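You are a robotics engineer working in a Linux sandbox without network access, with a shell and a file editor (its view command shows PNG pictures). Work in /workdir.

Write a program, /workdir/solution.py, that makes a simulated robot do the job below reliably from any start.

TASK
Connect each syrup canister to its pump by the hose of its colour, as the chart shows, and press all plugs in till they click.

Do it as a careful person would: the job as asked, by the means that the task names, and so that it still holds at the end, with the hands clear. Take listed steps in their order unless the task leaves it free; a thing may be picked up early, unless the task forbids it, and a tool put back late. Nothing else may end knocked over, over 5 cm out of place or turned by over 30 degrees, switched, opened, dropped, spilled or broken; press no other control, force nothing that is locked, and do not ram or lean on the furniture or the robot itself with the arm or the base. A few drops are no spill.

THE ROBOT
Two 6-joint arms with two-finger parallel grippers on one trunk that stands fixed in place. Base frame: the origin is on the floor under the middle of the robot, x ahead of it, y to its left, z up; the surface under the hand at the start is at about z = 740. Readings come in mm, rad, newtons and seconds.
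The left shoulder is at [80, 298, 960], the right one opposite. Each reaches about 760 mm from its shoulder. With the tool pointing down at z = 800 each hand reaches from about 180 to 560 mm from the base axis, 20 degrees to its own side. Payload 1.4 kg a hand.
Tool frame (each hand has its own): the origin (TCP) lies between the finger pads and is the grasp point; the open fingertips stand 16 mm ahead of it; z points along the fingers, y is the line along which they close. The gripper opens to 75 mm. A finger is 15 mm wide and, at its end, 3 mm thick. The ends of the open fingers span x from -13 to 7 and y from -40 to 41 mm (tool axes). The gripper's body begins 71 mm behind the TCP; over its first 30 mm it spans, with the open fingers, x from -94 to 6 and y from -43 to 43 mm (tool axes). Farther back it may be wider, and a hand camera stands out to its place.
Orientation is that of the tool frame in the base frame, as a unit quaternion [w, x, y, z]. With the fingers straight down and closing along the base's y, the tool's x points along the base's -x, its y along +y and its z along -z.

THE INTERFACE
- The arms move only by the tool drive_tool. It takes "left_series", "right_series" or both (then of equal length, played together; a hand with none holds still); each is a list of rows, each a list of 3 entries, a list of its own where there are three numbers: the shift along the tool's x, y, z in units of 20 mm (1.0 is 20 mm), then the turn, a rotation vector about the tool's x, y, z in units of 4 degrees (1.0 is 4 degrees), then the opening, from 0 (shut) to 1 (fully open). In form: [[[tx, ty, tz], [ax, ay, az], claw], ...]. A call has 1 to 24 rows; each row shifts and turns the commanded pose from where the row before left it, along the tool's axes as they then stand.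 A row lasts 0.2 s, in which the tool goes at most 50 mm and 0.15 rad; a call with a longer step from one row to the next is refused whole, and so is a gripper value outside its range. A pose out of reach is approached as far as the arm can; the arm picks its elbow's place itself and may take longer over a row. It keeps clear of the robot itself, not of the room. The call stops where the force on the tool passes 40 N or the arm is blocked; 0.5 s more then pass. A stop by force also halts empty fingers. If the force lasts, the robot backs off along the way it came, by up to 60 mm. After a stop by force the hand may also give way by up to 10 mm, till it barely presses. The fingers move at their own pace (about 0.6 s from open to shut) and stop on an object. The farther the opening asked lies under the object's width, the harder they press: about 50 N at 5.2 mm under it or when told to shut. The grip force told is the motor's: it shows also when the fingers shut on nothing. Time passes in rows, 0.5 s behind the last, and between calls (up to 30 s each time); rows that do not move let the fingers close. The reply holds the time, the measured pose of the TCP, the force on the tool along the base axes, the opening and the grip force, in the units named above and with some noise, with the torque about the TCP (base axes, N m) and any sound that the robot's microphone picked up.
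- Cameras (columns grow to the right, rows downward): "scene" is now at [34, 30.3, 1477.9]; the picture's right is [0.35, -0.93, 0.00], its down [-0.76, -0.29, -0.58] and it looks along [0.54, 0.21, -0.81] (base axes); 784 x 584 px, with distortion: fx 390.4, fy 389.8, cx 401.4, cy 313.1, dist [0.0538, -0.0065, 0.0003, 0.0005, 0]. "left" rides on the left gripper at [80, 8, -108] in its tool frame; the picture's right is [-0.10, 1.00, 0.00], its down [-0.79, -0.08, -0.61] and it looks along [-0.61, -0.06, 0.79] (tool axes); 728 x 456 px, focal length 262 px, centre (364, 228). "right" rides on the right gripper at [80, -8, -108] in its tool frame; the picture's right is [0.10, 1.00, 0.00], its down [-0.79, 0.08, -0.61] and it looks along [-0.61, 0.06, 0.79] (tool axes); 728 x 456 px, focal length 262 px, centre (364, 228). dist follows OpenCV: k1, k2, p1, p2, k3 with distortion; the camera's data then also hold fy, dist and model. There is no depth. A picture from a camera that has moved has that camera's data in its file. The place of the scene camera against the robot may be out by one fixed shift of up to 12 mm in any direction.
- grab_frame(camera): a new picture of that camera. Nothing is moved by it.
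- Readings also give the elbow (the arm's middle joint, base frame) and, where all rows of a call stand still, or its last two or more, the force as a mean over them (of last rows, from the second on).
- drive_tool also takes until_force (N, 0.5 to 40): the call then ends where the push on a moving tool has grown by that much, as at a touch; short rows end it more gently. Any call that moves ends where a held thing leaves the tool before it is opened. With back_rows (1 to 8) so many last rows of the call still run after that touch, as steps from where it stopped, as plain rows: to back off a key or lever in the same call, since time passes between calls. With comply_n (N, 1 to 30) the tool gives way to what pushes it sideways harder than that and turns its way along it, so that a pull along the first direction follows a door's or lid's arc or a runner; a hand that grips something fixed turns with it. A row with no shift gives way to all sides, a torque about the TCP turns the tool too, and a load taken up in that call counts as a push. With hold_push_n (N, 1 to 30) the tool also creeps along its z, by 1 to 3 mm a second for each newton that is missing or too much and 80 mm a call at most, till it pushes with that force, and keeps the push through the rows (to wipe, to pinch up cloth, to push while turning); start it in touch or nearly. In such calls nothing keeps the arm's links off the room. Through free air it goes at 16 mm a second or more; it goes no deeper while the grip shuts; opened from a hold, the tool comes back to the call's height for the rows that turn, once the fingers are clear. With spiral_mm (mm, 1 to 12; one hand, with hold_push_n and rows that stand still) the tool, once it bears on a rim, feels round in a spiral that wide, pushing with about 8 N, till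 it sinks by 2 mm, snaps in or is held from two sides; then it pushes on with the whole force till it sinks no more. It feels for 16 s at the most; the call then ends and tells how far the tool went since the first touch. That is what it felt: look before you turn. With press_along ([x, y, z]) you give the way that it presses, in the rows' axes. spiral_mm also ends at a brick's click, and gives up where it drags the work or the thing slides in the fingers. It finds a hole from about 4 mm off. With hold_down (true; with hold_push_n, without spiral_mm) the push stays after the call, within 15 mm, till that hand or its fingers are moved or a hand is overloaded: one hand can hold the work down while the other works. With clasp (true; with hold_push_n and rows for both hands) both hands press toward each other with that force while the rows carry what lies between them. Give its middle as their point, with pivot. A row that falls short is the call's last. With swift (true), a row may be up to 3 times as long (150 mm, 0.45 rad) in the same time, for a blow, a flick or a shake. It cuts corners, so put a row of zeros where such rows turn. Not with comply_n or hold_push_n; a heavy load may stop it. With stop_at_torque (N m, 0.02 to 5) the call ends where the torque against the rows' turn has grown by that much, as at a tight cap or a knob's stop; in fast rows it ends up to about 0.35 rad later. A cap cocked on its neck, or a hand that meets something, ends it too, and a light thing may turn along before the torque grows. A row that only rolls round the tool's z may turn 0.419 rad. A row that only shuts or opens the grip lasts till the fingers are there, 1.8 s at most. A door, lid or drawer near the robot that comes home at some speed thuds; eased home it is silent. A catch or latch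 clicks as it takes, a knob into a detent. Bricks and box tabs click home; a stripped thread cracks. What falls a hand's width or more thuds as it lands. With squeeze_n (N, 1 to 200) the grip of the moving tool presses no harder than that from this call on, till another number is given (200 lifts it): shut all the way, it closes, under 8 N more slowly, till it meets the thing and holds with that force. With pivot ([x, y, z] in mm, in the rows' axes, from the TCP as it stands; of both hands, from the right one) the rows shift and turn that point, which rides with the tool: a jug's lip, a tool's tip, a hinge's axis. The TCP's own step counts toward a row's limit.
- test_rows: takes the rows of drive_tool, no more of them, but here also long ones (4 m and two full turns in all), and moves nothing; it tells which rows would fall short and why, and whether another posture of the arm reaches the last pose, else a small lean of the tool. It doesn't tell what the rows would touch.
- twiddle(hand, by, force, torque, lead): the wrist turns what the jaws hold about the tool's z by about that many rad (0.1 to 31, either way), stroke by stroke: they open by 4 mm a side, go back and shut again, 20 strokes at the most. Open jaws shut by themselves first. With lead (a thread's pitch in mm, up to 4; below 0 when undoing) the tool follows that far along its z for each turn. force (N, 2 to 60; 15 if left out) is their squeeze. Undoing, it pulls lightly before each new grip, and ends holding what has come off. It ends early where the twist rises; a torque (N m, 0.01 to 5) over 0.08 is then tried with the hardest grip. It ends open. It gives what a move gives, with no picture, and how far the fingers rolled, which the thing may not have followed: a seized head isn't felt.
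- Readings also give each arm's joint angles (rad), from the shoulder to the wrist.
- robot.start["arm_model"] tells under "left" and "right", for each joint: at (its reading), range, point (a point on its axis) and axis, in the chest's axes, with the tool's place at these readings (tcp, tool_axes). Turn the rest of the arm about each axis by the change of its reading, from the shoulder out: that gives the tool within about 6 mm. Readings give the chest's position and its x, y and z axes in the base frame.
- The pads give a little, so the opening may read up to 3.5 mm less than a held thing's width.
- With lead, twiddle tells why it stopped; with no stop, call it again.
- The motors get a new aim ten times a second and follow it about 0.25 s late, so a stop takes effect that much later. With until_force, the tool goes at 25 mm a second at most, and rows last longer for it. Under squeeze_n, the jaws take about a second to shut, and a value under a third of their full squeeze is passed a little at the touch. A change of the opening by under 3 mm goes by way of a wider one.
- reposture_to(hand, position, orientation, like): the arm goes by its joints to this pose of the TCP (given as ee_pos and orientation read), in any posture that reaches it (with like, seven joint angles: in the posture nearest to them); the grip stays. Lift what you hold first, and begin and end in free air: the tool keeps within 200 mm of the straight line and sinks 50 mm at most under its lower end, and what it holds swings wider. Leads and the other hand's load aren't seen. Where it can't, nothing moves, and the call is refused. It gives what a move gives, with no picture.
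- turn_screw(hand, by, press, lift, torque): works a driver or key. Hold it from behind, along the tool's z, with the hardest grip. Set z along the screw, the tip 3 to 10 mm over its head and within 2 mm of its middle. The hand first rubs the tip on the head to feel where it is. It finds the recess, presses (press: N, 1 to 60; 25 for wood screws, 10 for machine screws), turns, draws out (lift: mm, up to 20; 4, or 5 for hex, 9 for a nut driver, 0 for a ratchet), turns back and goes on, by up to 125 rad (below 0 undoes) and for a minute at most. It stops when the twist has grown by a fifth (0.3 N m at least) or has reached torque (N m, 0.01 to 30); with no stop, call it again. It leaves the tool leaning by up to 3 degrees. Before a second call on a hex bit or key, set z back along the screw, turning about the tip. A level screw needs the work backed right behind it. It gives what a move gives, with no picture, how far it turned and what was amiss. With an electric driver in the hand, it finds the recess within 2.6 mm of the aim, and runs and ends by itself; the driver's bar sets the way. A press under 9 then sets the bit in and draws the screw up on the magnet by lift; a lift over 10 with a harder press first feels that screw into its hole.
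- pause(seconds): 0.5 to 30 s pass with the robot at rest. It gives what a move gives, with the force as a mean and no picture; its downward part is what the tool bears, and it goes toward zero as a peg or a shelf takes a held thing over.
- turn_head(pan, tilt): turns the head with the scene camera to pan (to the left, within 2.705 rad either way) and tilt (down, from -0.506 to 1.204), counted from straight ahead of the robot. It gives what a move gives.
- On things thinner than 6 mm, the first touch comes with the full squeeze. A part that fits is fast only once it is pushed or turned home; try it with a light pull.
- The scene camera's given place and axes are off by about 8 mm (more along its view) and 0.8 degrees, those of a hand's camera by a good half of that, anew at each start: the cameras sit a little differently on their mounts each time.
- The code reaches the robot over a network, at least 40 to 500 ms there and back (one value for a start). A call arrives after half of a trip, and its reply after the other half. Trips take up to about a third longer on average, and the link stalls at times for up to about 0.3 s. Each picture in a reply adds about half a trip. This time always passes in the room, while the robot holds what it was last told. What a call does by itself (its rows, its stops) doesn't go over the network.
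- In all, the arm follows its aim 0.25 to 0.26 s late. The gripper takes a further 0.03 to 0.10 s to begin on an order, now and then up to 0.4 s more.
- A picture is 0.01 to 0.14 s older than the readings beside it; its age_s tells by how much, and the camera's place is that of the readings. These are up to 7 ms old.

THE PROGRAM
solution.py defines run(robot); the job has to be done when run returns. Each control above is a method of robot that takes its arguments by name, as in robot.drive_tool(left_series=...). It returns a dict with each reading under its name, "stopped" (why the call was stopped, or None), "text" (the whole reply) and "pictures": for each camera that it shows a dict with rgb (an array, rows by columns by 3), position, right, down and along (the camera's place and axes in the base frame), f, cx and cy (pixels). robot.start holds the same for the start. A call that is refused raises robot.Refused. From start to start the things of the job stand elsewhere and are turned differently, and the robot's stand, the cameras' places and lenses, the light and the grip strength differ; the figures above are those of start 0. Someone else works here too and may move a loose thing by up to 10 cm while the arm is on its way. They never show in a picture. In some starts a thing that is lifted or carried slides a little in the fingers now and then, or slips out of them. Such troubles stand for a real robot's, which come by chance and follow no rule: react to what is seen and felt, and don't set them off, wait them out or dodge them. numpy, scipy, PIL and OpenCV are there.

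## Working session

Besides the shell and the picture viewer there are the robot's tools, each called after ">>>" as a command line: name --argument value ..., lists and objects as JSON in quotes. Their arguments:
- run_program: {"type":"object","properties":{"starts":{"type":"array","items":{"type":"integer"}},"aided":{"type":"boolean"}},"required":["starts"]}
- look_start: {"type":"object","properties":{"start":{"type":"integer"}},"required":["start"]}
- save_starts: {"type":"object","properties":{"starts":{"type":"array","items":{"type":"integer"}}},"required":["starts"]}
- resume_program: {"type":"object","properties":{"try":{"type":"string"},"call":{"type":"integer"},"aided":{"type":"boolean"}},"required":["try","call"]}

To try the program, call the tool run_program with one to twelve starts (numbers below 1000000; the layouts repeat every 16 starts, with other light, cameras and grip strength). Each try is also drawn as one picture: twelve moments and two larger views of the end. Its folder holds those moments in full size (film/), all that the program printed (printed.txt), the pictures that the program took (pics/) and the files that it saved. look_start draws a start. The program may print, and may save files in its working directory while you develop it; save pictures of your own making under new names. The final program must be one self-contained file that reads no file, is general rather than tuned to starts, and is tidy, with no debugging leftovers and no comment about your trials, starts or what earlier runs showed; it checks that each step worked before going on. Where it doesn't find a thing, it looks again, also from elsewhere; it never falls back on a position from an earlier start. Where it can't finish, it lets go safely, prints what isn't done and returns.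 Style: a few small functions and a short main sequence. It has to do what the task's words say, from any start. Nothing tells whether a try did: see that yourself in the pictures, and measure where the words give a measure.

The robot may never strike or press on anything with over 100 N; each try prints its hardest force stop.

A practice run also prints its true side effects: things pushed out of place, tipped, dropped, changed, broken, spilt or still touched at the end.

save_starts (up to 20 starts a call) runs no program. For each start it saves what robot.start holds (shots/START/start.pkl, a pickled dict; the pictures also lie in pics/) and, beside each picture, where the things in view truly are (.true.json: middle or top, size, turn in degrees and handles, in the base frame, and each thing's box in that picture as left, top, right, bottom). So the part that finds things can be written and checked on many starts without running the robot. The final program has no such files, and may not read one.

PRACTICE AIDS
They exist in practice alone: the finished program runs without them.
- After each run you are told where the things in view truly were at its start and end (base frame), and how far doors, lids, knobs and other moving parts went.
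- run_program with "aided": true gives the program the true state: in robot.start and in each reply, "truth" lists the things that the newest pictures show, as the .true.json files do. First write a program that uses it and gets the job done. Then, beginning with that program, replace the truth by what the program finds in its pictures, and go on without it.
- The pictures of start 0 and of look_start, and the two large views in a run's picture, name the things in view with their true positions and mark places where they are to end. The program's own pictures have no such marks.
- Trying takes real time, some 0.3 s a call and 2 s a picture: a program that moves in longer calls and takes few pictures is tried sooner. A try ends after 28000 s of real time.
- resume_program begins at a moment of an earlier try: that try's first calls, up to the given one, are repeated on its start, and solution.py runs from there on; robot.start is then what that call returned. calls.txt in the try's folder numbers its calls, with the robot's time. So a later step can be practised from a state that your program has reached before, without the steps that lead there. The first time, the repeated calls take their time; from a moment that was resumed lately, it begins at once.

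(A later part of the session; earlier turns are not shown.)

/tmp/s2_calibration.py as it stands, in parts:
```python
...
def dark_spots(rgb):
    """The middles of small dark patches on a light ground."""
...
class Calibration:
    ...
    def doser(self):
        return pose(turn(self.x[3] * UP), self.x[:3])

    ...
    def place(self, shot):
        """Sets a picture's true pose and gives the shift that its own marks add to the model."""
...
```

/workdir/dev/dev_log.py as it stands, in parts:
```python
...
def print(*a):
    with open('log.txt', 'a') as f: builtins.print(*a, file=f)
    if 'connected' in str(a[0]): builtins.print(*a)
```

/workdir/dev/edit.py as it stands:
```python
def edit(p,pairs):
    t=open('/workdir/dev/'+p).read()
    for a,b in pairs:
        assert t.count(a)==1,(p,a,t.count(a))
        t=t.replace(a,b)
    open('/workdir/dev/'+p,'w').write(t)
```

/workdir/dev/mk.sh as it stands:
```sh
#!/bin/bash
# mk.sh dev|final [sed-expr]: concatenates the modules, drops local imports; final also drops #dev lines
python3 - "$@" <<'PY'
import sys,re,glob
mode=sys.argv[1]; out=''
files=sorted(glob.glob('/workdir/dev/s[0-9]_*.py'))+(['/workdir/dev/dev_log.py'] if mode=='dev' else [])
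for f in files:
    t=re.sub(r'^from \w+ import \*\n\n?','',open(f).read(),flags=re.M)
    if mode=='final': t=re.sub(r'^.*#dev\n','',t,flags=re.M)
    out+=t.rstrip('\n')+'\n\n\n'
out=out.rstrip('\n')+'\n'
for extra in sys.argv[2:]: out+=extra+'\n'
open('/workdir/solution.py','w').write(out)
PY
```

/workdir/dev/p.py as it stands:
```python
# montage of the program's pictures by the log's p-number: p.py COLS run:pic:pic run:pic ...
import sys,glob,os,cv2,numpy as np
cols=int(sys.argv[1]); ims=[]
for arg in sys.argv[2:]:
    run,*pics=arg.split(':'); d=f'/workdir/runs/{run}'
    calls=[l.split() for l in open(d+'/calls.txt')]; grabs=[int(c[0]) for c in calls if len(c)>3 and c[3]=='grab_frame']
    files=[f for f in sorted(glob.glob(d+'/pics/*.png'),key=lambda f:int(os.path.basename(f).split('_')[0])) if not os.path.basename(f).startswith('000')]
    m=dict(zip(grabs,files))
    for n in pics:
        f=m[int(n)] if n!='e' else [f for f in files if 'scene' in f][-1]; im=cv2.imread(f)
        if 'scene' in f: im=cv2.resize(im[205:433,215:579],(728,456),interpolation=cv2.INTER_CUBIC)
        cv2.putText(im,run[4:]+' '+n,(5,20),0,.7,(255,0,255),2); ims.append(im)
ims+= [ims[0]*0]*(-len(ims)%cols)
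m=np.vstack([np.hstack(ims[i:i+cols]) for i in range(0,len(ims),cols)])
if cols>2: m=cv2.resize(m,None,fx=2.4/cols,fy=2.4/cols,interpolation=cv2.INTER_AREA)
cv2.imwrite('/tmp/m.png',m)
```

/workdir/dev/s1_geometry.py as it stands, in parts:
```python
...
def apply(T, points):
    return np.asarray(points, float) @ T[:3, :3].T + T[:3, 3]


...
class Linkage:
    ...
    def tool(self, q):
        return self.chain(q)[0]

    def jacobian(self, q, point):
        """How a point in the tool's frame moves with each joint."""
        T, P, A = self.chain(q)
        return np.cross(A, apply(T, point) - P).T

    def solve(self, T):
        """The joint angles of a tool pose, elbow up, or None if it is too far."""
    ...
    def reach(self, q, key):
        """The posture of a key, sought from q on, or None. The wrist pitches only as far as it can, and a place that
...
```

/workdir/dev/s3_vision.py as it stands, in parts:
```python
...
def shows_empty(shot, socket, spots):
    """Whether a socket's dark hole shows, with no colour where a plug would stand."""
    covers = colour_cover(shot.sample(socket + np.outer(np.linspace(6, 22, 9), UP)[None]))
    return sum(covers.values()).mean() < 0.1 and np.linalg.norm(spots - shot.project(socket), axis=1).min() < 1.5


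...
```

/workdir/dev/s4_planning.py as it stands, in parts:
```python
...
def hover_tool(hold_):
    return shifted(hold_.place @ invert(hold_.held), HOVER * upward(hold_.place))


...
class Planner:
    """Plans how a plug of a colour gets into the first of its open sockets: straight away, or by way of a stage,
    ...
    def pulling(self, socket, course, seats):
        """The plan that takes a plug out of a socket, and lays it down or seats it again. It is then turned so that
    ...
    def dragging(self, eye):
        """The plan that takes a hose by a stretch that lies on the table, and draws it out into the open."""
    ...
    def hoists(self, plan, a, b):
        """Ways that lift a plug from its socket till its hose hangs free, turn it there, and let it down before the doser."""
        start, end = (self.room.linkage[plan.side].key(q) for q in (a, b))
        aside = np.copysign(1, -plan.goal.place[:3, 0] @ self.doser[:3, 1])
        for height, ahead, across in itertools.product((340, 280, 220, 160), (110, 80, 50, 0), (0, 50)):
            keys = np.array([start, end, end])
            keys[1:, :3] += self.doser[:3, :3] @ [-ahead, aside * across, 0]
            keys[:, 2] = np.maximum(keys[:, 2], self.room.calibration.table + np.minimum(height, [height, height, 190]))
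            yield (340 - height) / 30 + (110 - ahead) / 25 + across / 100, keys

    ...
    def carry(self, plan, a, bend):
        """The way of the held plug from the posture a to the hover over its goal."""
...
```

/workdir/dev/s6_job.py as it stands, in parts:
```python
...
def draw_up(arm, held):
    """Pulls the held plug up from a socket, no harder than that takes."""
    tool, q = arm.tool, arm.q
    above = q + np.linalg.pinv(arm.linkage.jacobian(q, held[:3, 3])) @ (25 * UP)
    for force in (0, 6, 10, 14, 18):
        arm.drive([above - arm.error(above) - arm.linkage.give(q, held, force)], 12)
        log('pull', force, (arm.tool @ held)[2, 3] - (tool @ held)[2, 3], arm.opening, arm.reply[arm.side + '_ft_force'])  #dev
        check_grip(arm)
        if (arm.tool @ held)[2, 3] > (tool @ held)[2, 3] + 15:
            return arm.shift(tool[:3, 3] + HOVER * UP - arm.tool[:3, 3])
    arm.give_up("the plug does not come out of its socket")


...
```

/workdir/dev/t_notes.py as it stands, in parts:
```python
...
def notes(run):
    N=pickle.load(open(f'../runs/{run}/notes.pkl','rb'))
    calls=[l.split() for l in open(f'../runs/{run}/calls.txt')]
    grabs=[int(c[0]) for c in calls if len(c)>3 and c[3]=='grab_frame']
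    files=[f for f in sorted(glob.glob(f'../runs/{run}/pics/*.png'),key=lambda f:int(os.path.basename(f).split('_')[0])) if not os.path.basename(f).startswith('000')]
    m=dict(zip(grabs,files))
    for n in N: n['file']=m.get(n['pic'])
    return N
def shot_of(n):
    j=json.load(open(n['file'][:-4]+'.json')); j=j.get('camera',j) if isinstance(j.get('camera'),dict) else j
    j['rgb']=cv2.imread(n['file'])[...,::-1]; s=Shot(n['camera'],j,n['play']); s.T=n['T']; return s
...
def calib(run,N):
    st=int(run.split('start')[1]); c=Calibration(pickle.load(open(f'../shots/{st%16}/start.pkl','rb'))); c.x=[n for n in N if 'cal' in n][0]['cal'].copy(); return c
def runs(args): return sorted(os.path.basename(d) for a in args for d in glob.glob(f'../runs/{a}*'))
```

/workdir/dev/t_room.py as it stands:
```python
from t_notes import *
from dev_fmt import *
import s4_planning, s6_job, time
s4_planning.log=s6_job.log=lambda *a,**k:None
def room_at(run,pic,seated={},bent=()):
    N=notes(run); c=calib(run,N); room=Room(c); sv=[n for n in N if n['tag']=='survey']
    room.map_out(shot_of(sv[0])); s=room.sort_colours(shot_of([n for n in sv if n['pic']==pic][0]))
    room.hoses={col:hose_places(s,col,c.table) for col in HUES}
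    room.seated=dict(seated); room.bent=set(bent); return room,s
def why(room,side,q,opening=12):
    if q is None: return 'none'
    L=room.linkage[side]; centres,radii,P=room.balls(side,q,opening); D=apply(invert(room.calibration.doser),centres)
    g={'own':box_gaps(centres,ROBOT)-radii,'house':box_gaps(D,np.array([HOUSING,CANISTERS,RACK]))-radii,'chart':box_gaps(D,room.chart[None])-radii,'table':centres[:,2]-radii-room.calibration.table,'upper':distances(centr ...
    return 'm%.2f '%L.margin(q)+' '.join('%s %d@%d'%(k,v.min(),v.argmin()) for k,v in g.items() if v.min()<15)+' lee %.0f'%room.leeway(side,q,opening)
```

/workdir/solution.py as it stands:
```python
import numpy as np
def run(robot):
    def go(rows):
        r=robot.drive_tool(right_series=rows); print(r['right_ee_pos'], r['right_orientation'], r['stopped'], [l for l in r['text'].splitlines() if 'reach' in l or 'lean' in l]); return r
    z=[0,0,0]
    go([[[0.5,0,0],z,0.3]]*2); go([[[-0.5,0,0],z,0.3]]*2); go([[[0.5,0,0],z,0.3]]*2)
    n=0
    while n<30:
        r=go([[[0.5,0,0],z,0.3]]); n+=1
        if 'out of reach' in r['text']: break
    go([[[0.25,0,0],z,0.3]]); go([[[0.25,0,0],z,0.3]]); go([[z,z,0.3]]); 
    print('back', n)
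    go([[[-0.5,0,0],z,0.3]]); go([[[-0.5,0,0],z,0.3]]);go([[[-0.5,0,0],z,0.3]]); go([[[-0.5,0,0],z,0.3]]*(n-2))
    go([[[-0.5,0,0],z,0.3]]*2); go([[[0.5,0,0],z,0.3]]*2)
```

```bash
cd /workdir/dev; cat > e1.py <<'E'
from edit import edit
edit('s4_planning.py',[('''        aside = np.copysign(1, -plan.goal.place[:3, 0] @ self.doser[:3, 1])
        for height, ahead, across in itertools.product((340, 280, 220, 160), (110, 80, 50, 0), (0, 50)):
            keys = np.array([start, end, end])
            keys[1:, :3] += self.doser[:3, :3] @ [-ahead, aside * across, 0]
''','''        for height, out, aside in itertools.product((340, 280, 220, 160), (110, 80, 50, 0), (0, 50, -50)):
            keys = np.array([start, end, end])
            keys[1:, :3] += self.doser[:3, :3] @ [-out, aside, 0]
'''),('(110 - ahead) / 25 + across / 100, keys','(110 - out) / 25 + abs(aside) / 100, keys')])
edit('s6_job.py',[('''    above = q + np.linalg.pinv(arm.linkage.jacobian(q, held[:3, 3])) @ (25 * UP)
''','''    above = arm.linkage.reach(q, arm.linkage.key(q) + [0, 0, 25, 0, 0, 0])
''')])
E
python3 e1.py; cat > t_emp.py <<'E'
from t_room import *
import re
fp=tp=n1=n0=0
for run in runs(['019','024','025','029']):
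    N=notes(run); c=calib(run,N); L=open(f'../runs/{run}/log.txt').read()
    for n in [n for n in N if n['tag']=='survey']:
        seated=eval(re.search(r' p%d survey (\{[^}]*\})'%n['pic'],L)[1]); s=shot_of(n); spots=dark_spots(s.rgb)
        for k in range(12):
            e=shows_empty(s,apply(c.doser,MARKS[k]),spots)
            if k in seated:
                n1+=1; fp+=e
                if e: print('ALARM',run,n['pic'],k)
            else: n0+=1; tp+=e
print(fp,n1,tp,n0)
E
python3 t_emp.py; cat > t_n5.py <<'E'
from t_room import *
room,s=room_at('029_start57',435,{1: 'red', 9: 'red', 3: 'purple', 11: 'purple', 2: 'yellow', 6: 'yellow', 4: 'green', 8: 'green', 0: 'orange', 7: 'orange'})
p=Planner(room,'blue',[5,10]).dragging(s.T[:3,3]); print(fmt(p),(p.goal.place-p.grasp.place)[:3,3].round())
room,s=room_at('029_start41',521,{1: 'red', 9: 'red', 4: 'green', 8: 'green', 0: 'orange', 7: 'orange',3:'purple',11:'purple'})
for c in (-74,28,-120,160,100):
    t=time.time(); pl=Planner(room,'yellow',[2,6]); p=pl.pulling(2,np.radians(c),True); a=room.linkage[p.side].solve(hover_tool(p.grasp)); w=pl.carry(p,a,0)
    print(c,fmt(p),np.degrees(np.arctan2(*p.grasp.place[1::-1,0])).round(),w and np.array([room.linkage[p.side].tool(q)[:3,3] for q in w]).round()[::2].tolist(),round(time.time()-t))
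E
python3 t_n5.py
```

```text
0 2520 2098 2316
Plan(STAGE left a105 cost 10.4 g 1.2 open 40 roll 0 s 0.0 goal [354. 500.] dir 162) [  9. 100.   0.]
-74 Plan(direct right a60 cost 9.0 g 0.3 open 26 roll 0 s 0.3 goal [346. 197.] dir 30) 30.0 [[335.0, 190.0, 860.0], [335.0, 190.0, 922.0], [335.0, 190.0, 985.0], [335.0, 190.0, 1047.0], [307.0, 190.0, 1078.0], [252.0, 190.0, 1078.0], [225.0, 191.0, 1048.0], [225.0, 191.0, 988.0], [225.0, 191.0, 928.0], [280.0, 190.0, 894.0], [335.0, 190.0, 860.0]] 2
28 Plan(direct left a44 cost 6.3 g 1.8 open 26 roll 0 s 0.7 goal [346. 197.] dir 40) -40.0 [[337.0, 204.0, 863.0], [337.0, 204.0, 924.0], [337.0, 204.0, 986.0], [337.0, 204.0, 1047.0], [320.0, 202.0, 1078.0], [289.0, 198.0, 1078.0], [258.0, 194.0, 1078.0], [227.0, 189.0, 1078.0], [227.0, 189.0, 1018.0], [227.0, 189.0, 958.0], [254.0, 189.0, 912.0], [309.0, 189.0, 879.0], [337.0, 189.0, 863.0]] 2
-120 Plan(direct right a60 cost 8.2 g 0.3 open 26 roll 0 s 0.9 goal [346. 197.] dir 40) 30.0 [[335.0, 190.0, 860.0], [335.0, 190.0, 922.0], [335.0, 190.0, 985.0], [335.0, 190.0, 1047.0], [308.0, 190.0, 1078.0], [253.0, 189.0, 1078.0], [226.0, 189.0, 1048.0], [226.0, 189.0, 988.0], [226.0, 189.0, 928.0], [281.0, 189.0, 894.0], [336.0, 188.0, 860.0]] 2
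160 Plan(direct right a50 cost 7.4 g 4.3 open 26 roll 0 s 0.7 goal [346. 197.] dir 40) 90.0 [[346.0, 184.0, 862.0], [346.0, 184.0, 924.0], [346.0, 184.0, 985.0], [346.0, 184.0, 1047.0], [316.0, 185.0, 1078.0], [256.0, 188.0, 1078.0], [226.0, 189.0, 1048.0], [226.0, 189.0, 988.0], [226.0, 189.0, 928.0], [281.0, 189.0, 895.0], [336.0, 189.0, 862.0]] 2
100 Plan(direct right a60 cost 2.3 g 0.3 open 26 roll 0 s 0.3 goal [346. 197.] dir 30) 30.0 [[335.0, 190.0, 860.0], [335.0, 190.0, 922.0], [335.0, 190.0, 985.0], [335.0, 190.0, 1047.0], [307.0, 190.0, 1078.0], [252.0, 190.0, 1078.0], [225.0, 191.0, 1048.0], [225.0, 191.0, 988.0], [225.0, 191.0, 928.0], [280.0, 190.0, 894.0], [335.0, 190.0, 860.0]] 3
```

```bash
cd /workdir; cp dev/s?_*.py dev/bak7/; dev/mk.sh dev "MOST_STEPS=30"
```

```text
(no output)
```

>>> run_program --starts '[73,89,85,34]'

```text
start 73: the program ran to its end; ended at 1103 s after 539 calls; force stops 0; side effects: none; picture: runs/031_start73/film.png
truly, at the start (base frame, mm): yellow hose middle [317.0, 495.0, 743.0]; yellow hose plug middle [460.0, 456.0, 746.0], turned -90.0 degrees; orange hose middle [433.0, -285.0, 743.0]; orange hose plug middle [285.0, -282.0, 746.0], turned -76.0 degrees; orange hose plug middle [561.0, -212.0, 746.0], turned -76.0 degrees; green hose middle [374.0, -84.0, 743.0]; green hose plug middle [248.0, -7.0, 746.0], turned -106.0 degrees; green hose plug middle [522.0, -86.0, 746.0], turned -106.0 degrees; red hose middle [370.0, 615.0, 743.0]; red hose plug middle [234.0, 558.0, 746.0], turned -83.0 degrees; red hose plug middle [517.0, 594.0, 746.0], turned -83.0 degrees; blue hose middle [339.0, 362.0, 743.0]; blue hose plug middle [212.0, 285.0, 746.0], turned -74.0 degrees; blue hose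 plug middle [486.0, 363.0, 746.0], turned -74.0 degrees; purple hose middle [359.0, -199.0, 743.0]; purple hose plug middle [217.0, -158.0, 746.0], turned -91.0 degrees
truly, at the end (base frame, mm): yellow hose middle [406.0, 223.0, 909.0]; yellow hose plug middle [445.0, 310.0, 873.0], turned 128.0 degrees; yellow hose plug middle [355.0, 198.0, 808.0], turned 141.0 degrees; orange hose middle [433.0, 252.0, 883.0]; orange hose plug middle [355.0, 310.0, 808.0], turned -38.0 degrees; orange hose plug middle [445.0, 254.0, 873.0], turned -51.0 degrees; green hose middle [436.0, 118.0, 892.0]; green hose plug middle [355.0, 86.0, 808.0], turned -38.0 degrees; green hose plug middle [445.0, 198.0, 873.0], turned 7.0 degrees; red hose middle [408.0, 182.0, 892.0]; red hose plug middle [355.0, 254.0, 808.0], turned -27.0 degrees; red hose plug middle [445.0, 142.0, 874.0], turned 157.0 degrees; blue hose middle [383.0, 85.0, 876.0]; blue hose plug middle [355.0, 30.0, 808.0], turned -28.0 degrees; blue hose plug middle [445.0, 86.0, 873.0], turned 100.0 degrees; purple hose middle [442.0, 91.0, 880.0]
all six hoses are connected, and all plugs have clicked

start 89: the program ran to its end; ended at 1302 s after 582 calls; force stops 0; side effects: none; picture: runs/031_start89/film.png
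truly, at the start (base frame, mm): yellow hose middle [317.0, 495.0, 743.0]; yellow hose plug middle [174.0, 456.0, 746.0], turned -90.0 degrees; yellow hose plug middle [459.0, 456.0, 746.0], turned -90.0 degrees; orange hose middle [433.0, -285.0, 743.0]; orange hose plug middle [285.0, -282.0, 746.0], turned -76.0 degrees; orange hose plug middle [561.0, -211.0, 746.0], turned -76.0 degrees; green hose middle [374.0, -84.0, 743.0]; green hose plug middle [248.0, -7.0, 746.0], turned -106.0 degrees; green hose plug middle [522.0, -86.0, 746.0], turned -106.0 degrees; red hose middle [370.0, 615.0, 743.0]; red hose plug middle [234.0, 558.0, 746.0], turned -83.0 degrees; red hose plug middle [516.0, 594.0, 746.0], turned -83.0 degrees; blue hose middle [339.0, 362.0, 743.0]; blue hose plug middle [212.0, 286.0, 746.0], turned -74.0 degrees; blue hose plug middle [486.0, 363.0, 746.0], turned -74.0 degrees; purple hose middle [359.0, -199.0, 743.0]
truly, at the end (base frame, mm): yellow hose middle [422.0, 255.0, 886.0]; yellow hose plug middle [445.0, 310.0, 873.0], turned -84.0 degrees; yellow hose plug middle [355.0, 198.0, 808.0], turned 152.0 degrees; orange hose middle [364.0, 257.0, 877.0]; orange hose plug middle [445.0, 254.0, 873.0], turned -132.0 degrees; orange hose plug middle [355.0, 310.0, 808.0], turned -161.0 degrees; green hose middle [403.0, 108.0, 895.0]; green hose plug middle [355.0, 86.0, 808.0], turned -32.0 degrees; green hose plug middle [445.0, 198.0, 873.0], turned -28.0 degrees; red hose middle [415.0, 178.0, 882.0]; red hose plug middle [355.0, 254.0, 808.0], turned -27.0 degrees; red hose plug middle [445.0, 142.0, 873.0], turned 162.0 degrees; blue hose middle [403.0, 94.0, 887.0]; blue hose plug middle [355.0, 30.0, 808.0], turned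 -37.0 degrees; blue hose plug middle [446.0, 86.0, 873.0], turned -133.0 degrees; purple hose middle [443.0, 95.0, 886.0]
all six hoses are connected, and all plugs have clicked

start 85: the program ran to its end; ended at 920 s after 458 calls; force stops 0; side effects: none; picture: runs/031_start85/film.png
truly, at the start (base frame, mm): yellow hose middle [318.0, 426.0, 743.0]; yellow hose plug middle [176.0, 386.0, 746.0], turned -90.0 degrees; yellow hose plug middle [461.0, 389.0, 746.0], turned -89.0 degrees; orange hose middle [405.0, -350.0, 743.0]; orange hose plug middle [261.0, -316.0, 746.0], turned -88.0 degrees; orange hose plug middle [545.0, -305.0, 746.0], turned -88.0 degrees; green hose middle [454.0, -214.0, 743.0]; green hose plug middle [306.0, -210.0, 746.0], turned -76.0 degrees; green hose plug middle [583.0, -141.0, 746.0], turned -76.0 degrees; red hose middle [394.0, 495.0, 743.0]; red hose plug middle [250.0, 465.0, 746.0], turned -93.0 degrees; red hose plug middle [534.0, 447.0, 746.0], turned -93.0 degrees; blue hose middle [336.0, 377.0, 743.0]; blue hose plug middle [198.0, 325.0, 746.0], turned -85.0 degrees; blue hose plug middle [482.0, 352.0, 746.0], turned -85.0 degrees; purple hose middle [379.0, -224.0, 750.0]
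truly, at the end (base frame, mm): yellow hose middle [399.0, 173.0, 879.0]; yellow hose plug middle [355.0, 98.0, 808.0], turned -38.0 degrees; yellow hose plug middle [445.0, 210.0, 873.0], turned 139.0 degrees; orange hose middle [444.0, 178.0, 884.0]; orange hose plug middle [355.0, 210.0, 808.0], turned -37.0 degrees; orange hose plug middle [445.0, 154.0, 873.0], turned -21.0 degrees; green hose middle [440.0, 25.0, 882.0]; green hose plug middle [355.0, -14.0, 808.0], turned -28.0 degrees; green hose plug middle [445.0, 98.0, 873.0], turned 18.0 degrees; red hose middle [405.0, 84.0, 888.0]; red hose plug middle [355.0, 154.0, 808.0], turned -37.0 degrees; red hose plug middle [446.0, 42.0, 873.0], turned 175.0 degrees; blue hose middle [414.0, -12.0, 875.0]; blue hose plug middle [355.0, -70.0, 808.0], turned -36.0 degrees; blue hose plug middle [445.0, -14.0, 873.0], turned -156.0 degrees; purple hose middle [443.0, -7.0, 876.0]
all six hoses are connected, and all plugs have clicked

start 34: the program ran to its end; ended at 1224 s after 515 calls; force stops 0; side effects: none; picture: runs/031_start34/film.png
truly, at the start (base frame, mm): yellow hose middle [465.0, 328.0, 743.0]; yellow hose plug middle [318.0, 324.0, 746.0], turned -104.0 degrees; orange hose middle [407.0, -321.0, 743.0]; orange hose plug middle [259.0, -332.0, 746.0], turned -70.0 degrees; orange hose plug middle [527.0, -235.0, 746.0], turned -70.0 degrees; green hose middle [454.0, -183.0, 743.0]; green hose plug middle [325.0, -110.0, 746.0], turned -105.0 degrees; green hose plug middle [602.0, -181.0, 746.0], turned -104.0 degrees; red hose middle [380.0, 489.0, 744.0]; red hose plug middle [237.0, 440.0, 746.0], turned -88.0 degrees; red hose plug middle [531.0, 474.0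, 748.0], turned -72.0 degrees; blue hose middle [443.0, 447.0, 745.0]; blue hose plug middle [312.0, 389.0, 747.0], turned -78.0 degrees; blue hose plug middle [579.0, 407.0, 746.0], turned -94.0 degrees; purple hose middle [530.0, -187.0, 749.0]; purple hose plug middle [381.0, -151.0, 752.0], turned -89.0 degrees
truly, at the end (base frame, mm): yellow hose middle [484.0, 212.0, 886.0]; yellow hose plug middle [405.0, 148.0, 808.0], turned -59.0 degrees; yellow hose plug middle [495.0, 260.0, 873.0], turned -171.0 degrees; orange hose middle [494.0, 239.0, 888.0]; orange hose plug middle [405.0, 260.0, 808.0], turned -46.0 degrees; orange hose plug middle [495.0, 204.0, 873.0], turned 19.0 degrees; green hose middle [483.0, 73.0, 889.0]; green hose plug middle [405.0, 36.0, 808.0], turned -68.0 degrees; green hose plug middle [495.0, 148.0, 873.0], turned 23.0 degrees; red hose middle [472.0, 157.0, 893.0]; red hose plug middle [405.0, 204.0, 808.0], turned -65.0 degrees; red hose plug middle [495.0, 92.0, 873.0], turned 123.0 degrees; blue hose middle [449.0, 227.0, 866.0]; blue hose plug middle [372.0, 212.0, 809.0], turned 88.0 degrees; blue hose plug middle [459.0, 289.0, 780.0], turned -120.0 degrees; purple hose middle [467.0, 19.0, 879.0]
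not connected: blue
```

```bash
cd /workdir; python3 dev/ev.py 031 | grep -v "probes [1-4] F[0-9]* OK$" | cut -c1-220
```

```text
===== 031_start34
663s p287 red 9 [252 417 749 ] yaw 143 dip 10 q 0.83 direct left a60 2.6 g 0.0 roll 0 dir 11 o12.5 h304 m2 out0.25 STRAIGHTEN [8.74 3.37 7.07] probes 6 F13 OK
 DRAG blue None None  -> neither the blue hose nor a plug of it is seen within reach
 DRAG blue None None DRAG blue None None DRAG blue None None DRAG blue None None DRAG blue None None DRAG blue None None DRAG blue None None DRAG blue None None DRAG blue None None DRAG blue None None DRAG blue None None
===== 031_start73
163s p74 red 9 [260 499 756] yaw 120 dip 50 q 0.88 direct left a55 0.2 g 0.2 roll -8 dir -0 o11.7 h86 m5 out6.25 STRAIGHTEN [ 9.63 -0.21 6.46] probes 5 F9 OK
560s p259 orange 7 [228 96 756 ] yaw -100 dip 47 q 0.84 direct left a44 3.0 g 1.4 roll -0 dir -30 o12.0 h273 m3 out6.5 STRAIGHTEN [ 7.38 -1.45 6.62] probes 6 F13 OK
641s p304 yellow 2 [447 456 746 ] yaw -2 dip -3 q 0.84 STAGE left a-75 6.5 g 0.0  roll -0  dir 157 o11.7 
687s p325 yellow 2 [191 508 745] yaw 134 dip 1 q 0.86 direct left a70 1.8 g 0.0 roll 0 dir 30 o11.6 h339 m1 out1.75 probes 9 F9 OK
860s p407 blue 5  -> the left hand cannot take the blue plug as it lies
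964s p453 blue 10 [255 282 755 ] yaw 112 dip 42 q 0.90 direct left a55 3.4 g 1.5 roll -10 dir 20 o12.5 h472 m1 out7.0  -> the plug does not click
 -> the blue plug is laid down again
 -> all six hoses are connected, and all plugs have clicked
===== 031_start85
 -> !! drive_tool None ["right hand out of reach, approached as far as the arm can: row 3 (row 3: the arm would meet the robot's body; short by 5.0 mm and 0.017 rad)"]
 -> the right arm was stopped: right hand out of reach, approached as far as the arm can: row 3 (row 3: the arm would meet the robot's body; short by 5.0 mm and 0.017 rad)
106s p53 purple 3 [ 237 -146 746] yaw 161 dip 0 q 0.87 direct right a55 1.7 g 0.5 roll -0 dir 39 o12.1 h70 m6 out-0.75 STRAIGHTEN [14.78 -3.81 4.84] probes 10 F11 OK
441s p216 orange 7  AGAIN Plug([264.7 -18.4 757.9] yaw -119 dip 55 q 0.78) 0.994910184 [264  -19  758] yaw -119 dip 54 q 0.82 STAGE left a-60 10.8 g 1.9  roll 0  dir -116 o11.6 
702s p342 yellow 2 [448  386 745] yaw -3 dip -2 q 0.80 STAGE left a-60 6.6 g 0.0  roll -0  dir -91 o11.7 
 -> all six hoses are connected, and all plugs have clicked
===== 031_start89
505s p234 orange 7  -> no orange plug lies where one was expected
532s p242 orange 7 [181 147 755] yaw -130 dip 47 q 0.82 direct left a44 8.6 g 7.0 roll -32 dir -30 o0.1  -> the left hand has missed the plug
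578s p261 orange 7  -> no orange plug lies where one was expected
 UNPLUG orange 0 -137 Plan(direct left a55 cost 4.8 g 0.9 open 26 ro  -> !! drive_tool None ['heard: pop']
h282 m1 out-0.25 probes 5 F9 OK
668s p304 orange 7  -> no orange plug lies where one was expected
 UNPLUG orange 0 177 Plan(direct left a55 cost 5.7 g 0.9 open 26 rol  -> !! drive_tool None ['heard: pop']
766s p343 orange 7  -> no orange plug lies where one was expected
 UNPLUG orange 0 35 Plan(STAGE left a55 cost 1.7 g 0.2 open 26 roll  -> !! drive_tool None ['heard: pop']
974s p431 orange 0 [341 682 749] yaw 55 dip -10 q 0.85 STAGE left a-90 5.8 g 0.0  roll -0  dir 158 o12.3 
 DRAG blue Plan(STAGE left a90 cost 5.8 g 0.9 open 40 roll 0 s 0.0 [269 161 745] yaw 56 dip 1 q 0.69 direct left a75 4.3 g 1.5  roll 0  dir -20 o3.5 
 -> all six hoses are connected, and all plugs have clicked
```

```bash
cd /workdir; grep -n "survey\|CHOSEN\|DRAG\|!!\|landing\|candidate blue" runs/031_start34/log.txt | cut -c1-200 | head -70
```

```text
16:  122 c48 p48 survey {} set()
22:  122 c48 p48 CHOSEN orange 0 Plan(direct right a55 cost 0.7 g 0.5 open 22 roll 0 s 0.2 goal [381. 270.] dir 22)
27:  145 c53 p53 landing -1 [-159.  -45.  225.] 19.0
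30:  155 c59 p53 landing -1 [-159.  -45.  225.] 18.9
36:          !! drive_tool None ['heard: snap']
39:  191 c74 p74 survey {0: 'orange'} set()
42:  191 c74 p74 CHOSEN orange 7 Plan(STAGE left a-105 cost 7.0 g 0.3 open 22 roll 0 s 0.6 goal [285.  50.] dir -113)
47:  213 c80 p80 landing -1 [-147.  -95.   84.] 1.9
50:  224 c87 p80 landing -1 [-149.  -94.   84.] 2.0
55:          !! drive_tool None ['heard: snap']
58:  248 c99 p99 survey {0: 'orange', 7: 'orange'} set()
64:  248 c99 p99 CHOSEN green 4 Plan(direct right a55 cost 0.4 g 0.4 open 22 roll -0 s 0.0 goal [386.  46.] dir 1)
69:  272 c104 p104 landing -1 [-143.  -65.  225.] 5.4
72:  286 c114 p104 landing -1 [-143.  -65.  225.] 5.5
77:          !! drive_tool None ['heard: snap']
80:  314 c127 p127 survey {0: 'orange', 7: 'orange', 4: 'green'} set()
82:  314 c127 p127 CHOSEN green 8 Plan(direct right a60 cost 0.8 g 0.3 open 22 roll 0 s 0.0 goal [474. 161.] dir 1)
87:  327 c131 p131 landing 1 [ -90. -249.   84.] 5.7
90:  338 c139 p131 landing 1 [ -92. -250.   84.] 5.7
99:          !! drive_tool None ['heard: snap']
102:  377 c158 p158 survey {0: 'orange', 7: 'orange', 4: 'green', 8: 'green'} set()
106:  377 c158 p158 CHOSEN purple 3 Plan(direct right a60 cost 1.2 g 0.7 open 26 roll 0 s 0.0 goal [385. 102.] dir -9)
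111:  396 c163 p163 landing -1 [-128.  -83.  225.] 9.9
114:  406 c169 p163 landing -1 [-128.  -83.  225.] 9.9
120:          !! drive_tool None ['heard: snap']
123:  437 c184 p184 survey {0: 'orange', 7: 'orange', 4: 'green', 8: 'green', 3: 'purple'} set()
126:  437 c184 p184 CHOSEN purple 11 Plan(direct right a60 cost 1.9 g 1.4 open 30 roll 0 s 0.0 goal [479.  -7.] dir 1)
133:  452 c190 p190 landing 1 [-151.  -55.   84.] 7.1
136:  463 c197 p190 landing 1 [-141.  -16.  104.] 7.0
146:          !! drive_tool None ['heard: snap']
149:  499 c215 p215 survey {0: 'orange', 7: 'orange', 4: 'green', 8: 'green', 3: 'purple', 11: 'purple'} set()
153:  499 c215 p215 CHOSEN yellow 2 Plan(direct left a60 cost 3.6 g 3.1 open 30 roll 13 s 0.0 goal [383. 158.] dir 1)
158:  515 c219 p219 landing 1 [-147.   56.  226.] 13.0
161:  529 c229 p219 landing 1 [-132.   77.  226.] 12.5
166:          !! drive_tool None ['heard: snap']
169:  559 c242 p242 survey {0: 'orange', 7: 'orange', 4: 'green', 8: 'green', 3: 'purple', 11: 'purple', 2: 'yellow'} set()
172:  559 c242 p242 CHOSEN yellow 6 Plan(direct left a55 cost 1.0 g 0.5 open 22 roll -0 s 0.5 goal [471. 273.] dir -49)
177:  571 c246 p246 landing -1 [-163.   -8.  104.] 7.8
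180:  582 c253 p246 landing -1 [-163.   -9.  104.] 7.8
185:          !! drive_tool None ['heard: snap']
188:  606 c265 p265 survey {0: 'orange', 7: 'orange', 4: 'green', 8: 'green', 3: 'purple', 11: 'purple', 2: 'yellow', 6: 'yellow'} set()
191:  606 c265 p265 candidate blue Plug([285.6 398.7 747.3] yaw -166 dip 1 q 0.85) Plan(direct left a55 cost 0.5 g 0.5 open 22 roll 0 s 0.0 goal [388. -10.] dir 1) 0.0 3.0
192:  606 c265 p265 candidate blue Plug([548.3 421.4 747.3] yaw -4 dip -0 q 0.85) Plan(STAGE left a-75 cost 5.6 g 0.0 open 22 roll -0 s 0.0 goal [246. 247.] dir -111) 0.0 2.0
193:  606 c265 p265 CHOSEN red 1 Plan(direct left a55 cost 0.6 g 0.4 open 22 roll -0 s 0.2 goal [382. 214.] dir 1)
198:  625 c269 p269 landing 1 [-147.   57.  225.] 15.1
201:  636 c275 p269 landing 1 [-147.   57.  225.] 15.0
205:          !! drive_tool None ['heard: snap']
208:  663 c287 p287 survey {0: 'orange', 7: 'orange', 4: 'green', 8: 'green', 3: 'purple', 11: 'purple', 2: 'yellow', 6: 'yellow', 1: 'red'} set()
210:  663 c287 p287 CHOSEN red 9 Plan(direct left a60 cost 3.0 g 0.4 open 26 roll -0 s 2.1 goal [476. 105.] dir 11)
217:  678 c294 p294 landing -1 [-166.  244.  104.] 18.2
220:  689 c302 p294 landing -1 [-175.  237.  104.] 14.9
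241:          !! drive_tool None ['heard: snap']
244:  756 c336 p336 survey {0: 'orange', 7: 'orange', 4: 'green', 8: 'green', 3: 'purple', 11: 'purple', 2: 'yellow', 6: 'yellow', 1: 'red', 9: 'red'} set()
245:  779 c344 p342 DRAG blue None None
247:  779 c345 p345 survey {0: 'orange', 7: 'orange', 4: 'green', 8: 'green', 3: 'purple', 11: 'purple', 2: 'yellow', 6: 'yellow', 1: 'red', 9: 'red'} set()
248:  803 c353 p351 DRAG blue None None
250:  803 c354 p354 survey {0: 'orange', 7: 'orange', 4: 'green', 8: 'green', 3: 'purple', 11: 'purple', 2: 'yellow', 6: 'yellow', 1: 'red', 9: 'red'} set()
251:  826 c362 p360 DRAG blue None None
253:  826 c363 p363 survey {0: 'orange', 7: 'orange', 4: 'green', 8: 'green', 3: 'purple', 11: 'purple', 2: 'yellow', 6: 'yellow', 1: 'red', 9: 'red'} set()
254:  849 c371 p369 DRAG blue None None
256:  849 c372 p372 survey {0: 'orange', 7: 'orange', 4: 'green', 8: 'green', 3: 'purple', 11: 'purple', 2: 'yellow', 6: 'yellow', 1: 'red', 9: 'red'} set()
257:  873 c380 p378 DRAG blue None None
259:  873 c381 p381 survey {0: 'orange', 7: 'orange', 4: 'green', 8: 'green', 3: 'purple', 11: 'purple', 2: 'yellow', 6: 'yellow', 1: 'red', 9: 'red'} set()
260:  895 c389 p387 DRAG blue None None
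262:  895 c390 p390 survey {0: 'orange', 7: 'orange', 4: 'green', 8: 'green', 3: 'purple', 11: 'purple', 2: 'yellow', 6: 'yellow', 1: 'red', 9: 'red'} set()
263:  919 c398 p396 DRAG blue None None
265:  919 c399 p399 survey {0: 'orange', 7: 'orange', 4: 'green', 8: 'green', 3: 'purple', 11: 'purple', 2: 'yellow', 6: 'yellow', 1: 'red', 9: 'red'} set()
266:  942 c407 p405 DRAG blue None None
268:  942 c408 p408 survey {0: 'orange', 7: 'orange', 4: 'green', 8: 'green', 3: 'purple', 11: 'purple', 2: 'yellow', 6: 'yellow', 1: 'red', 9: 'red'} set()
269:  965 c416 p414 DRAG blue None None
```

```bash
cd /workdir; python3 dev/p.py 2 031_start34:265:287:304:336:338:342 || (grep grab_frame runs/031_start34/calls.txt | awk '$1>280 && $1<346')
```

```text
(no output)
```

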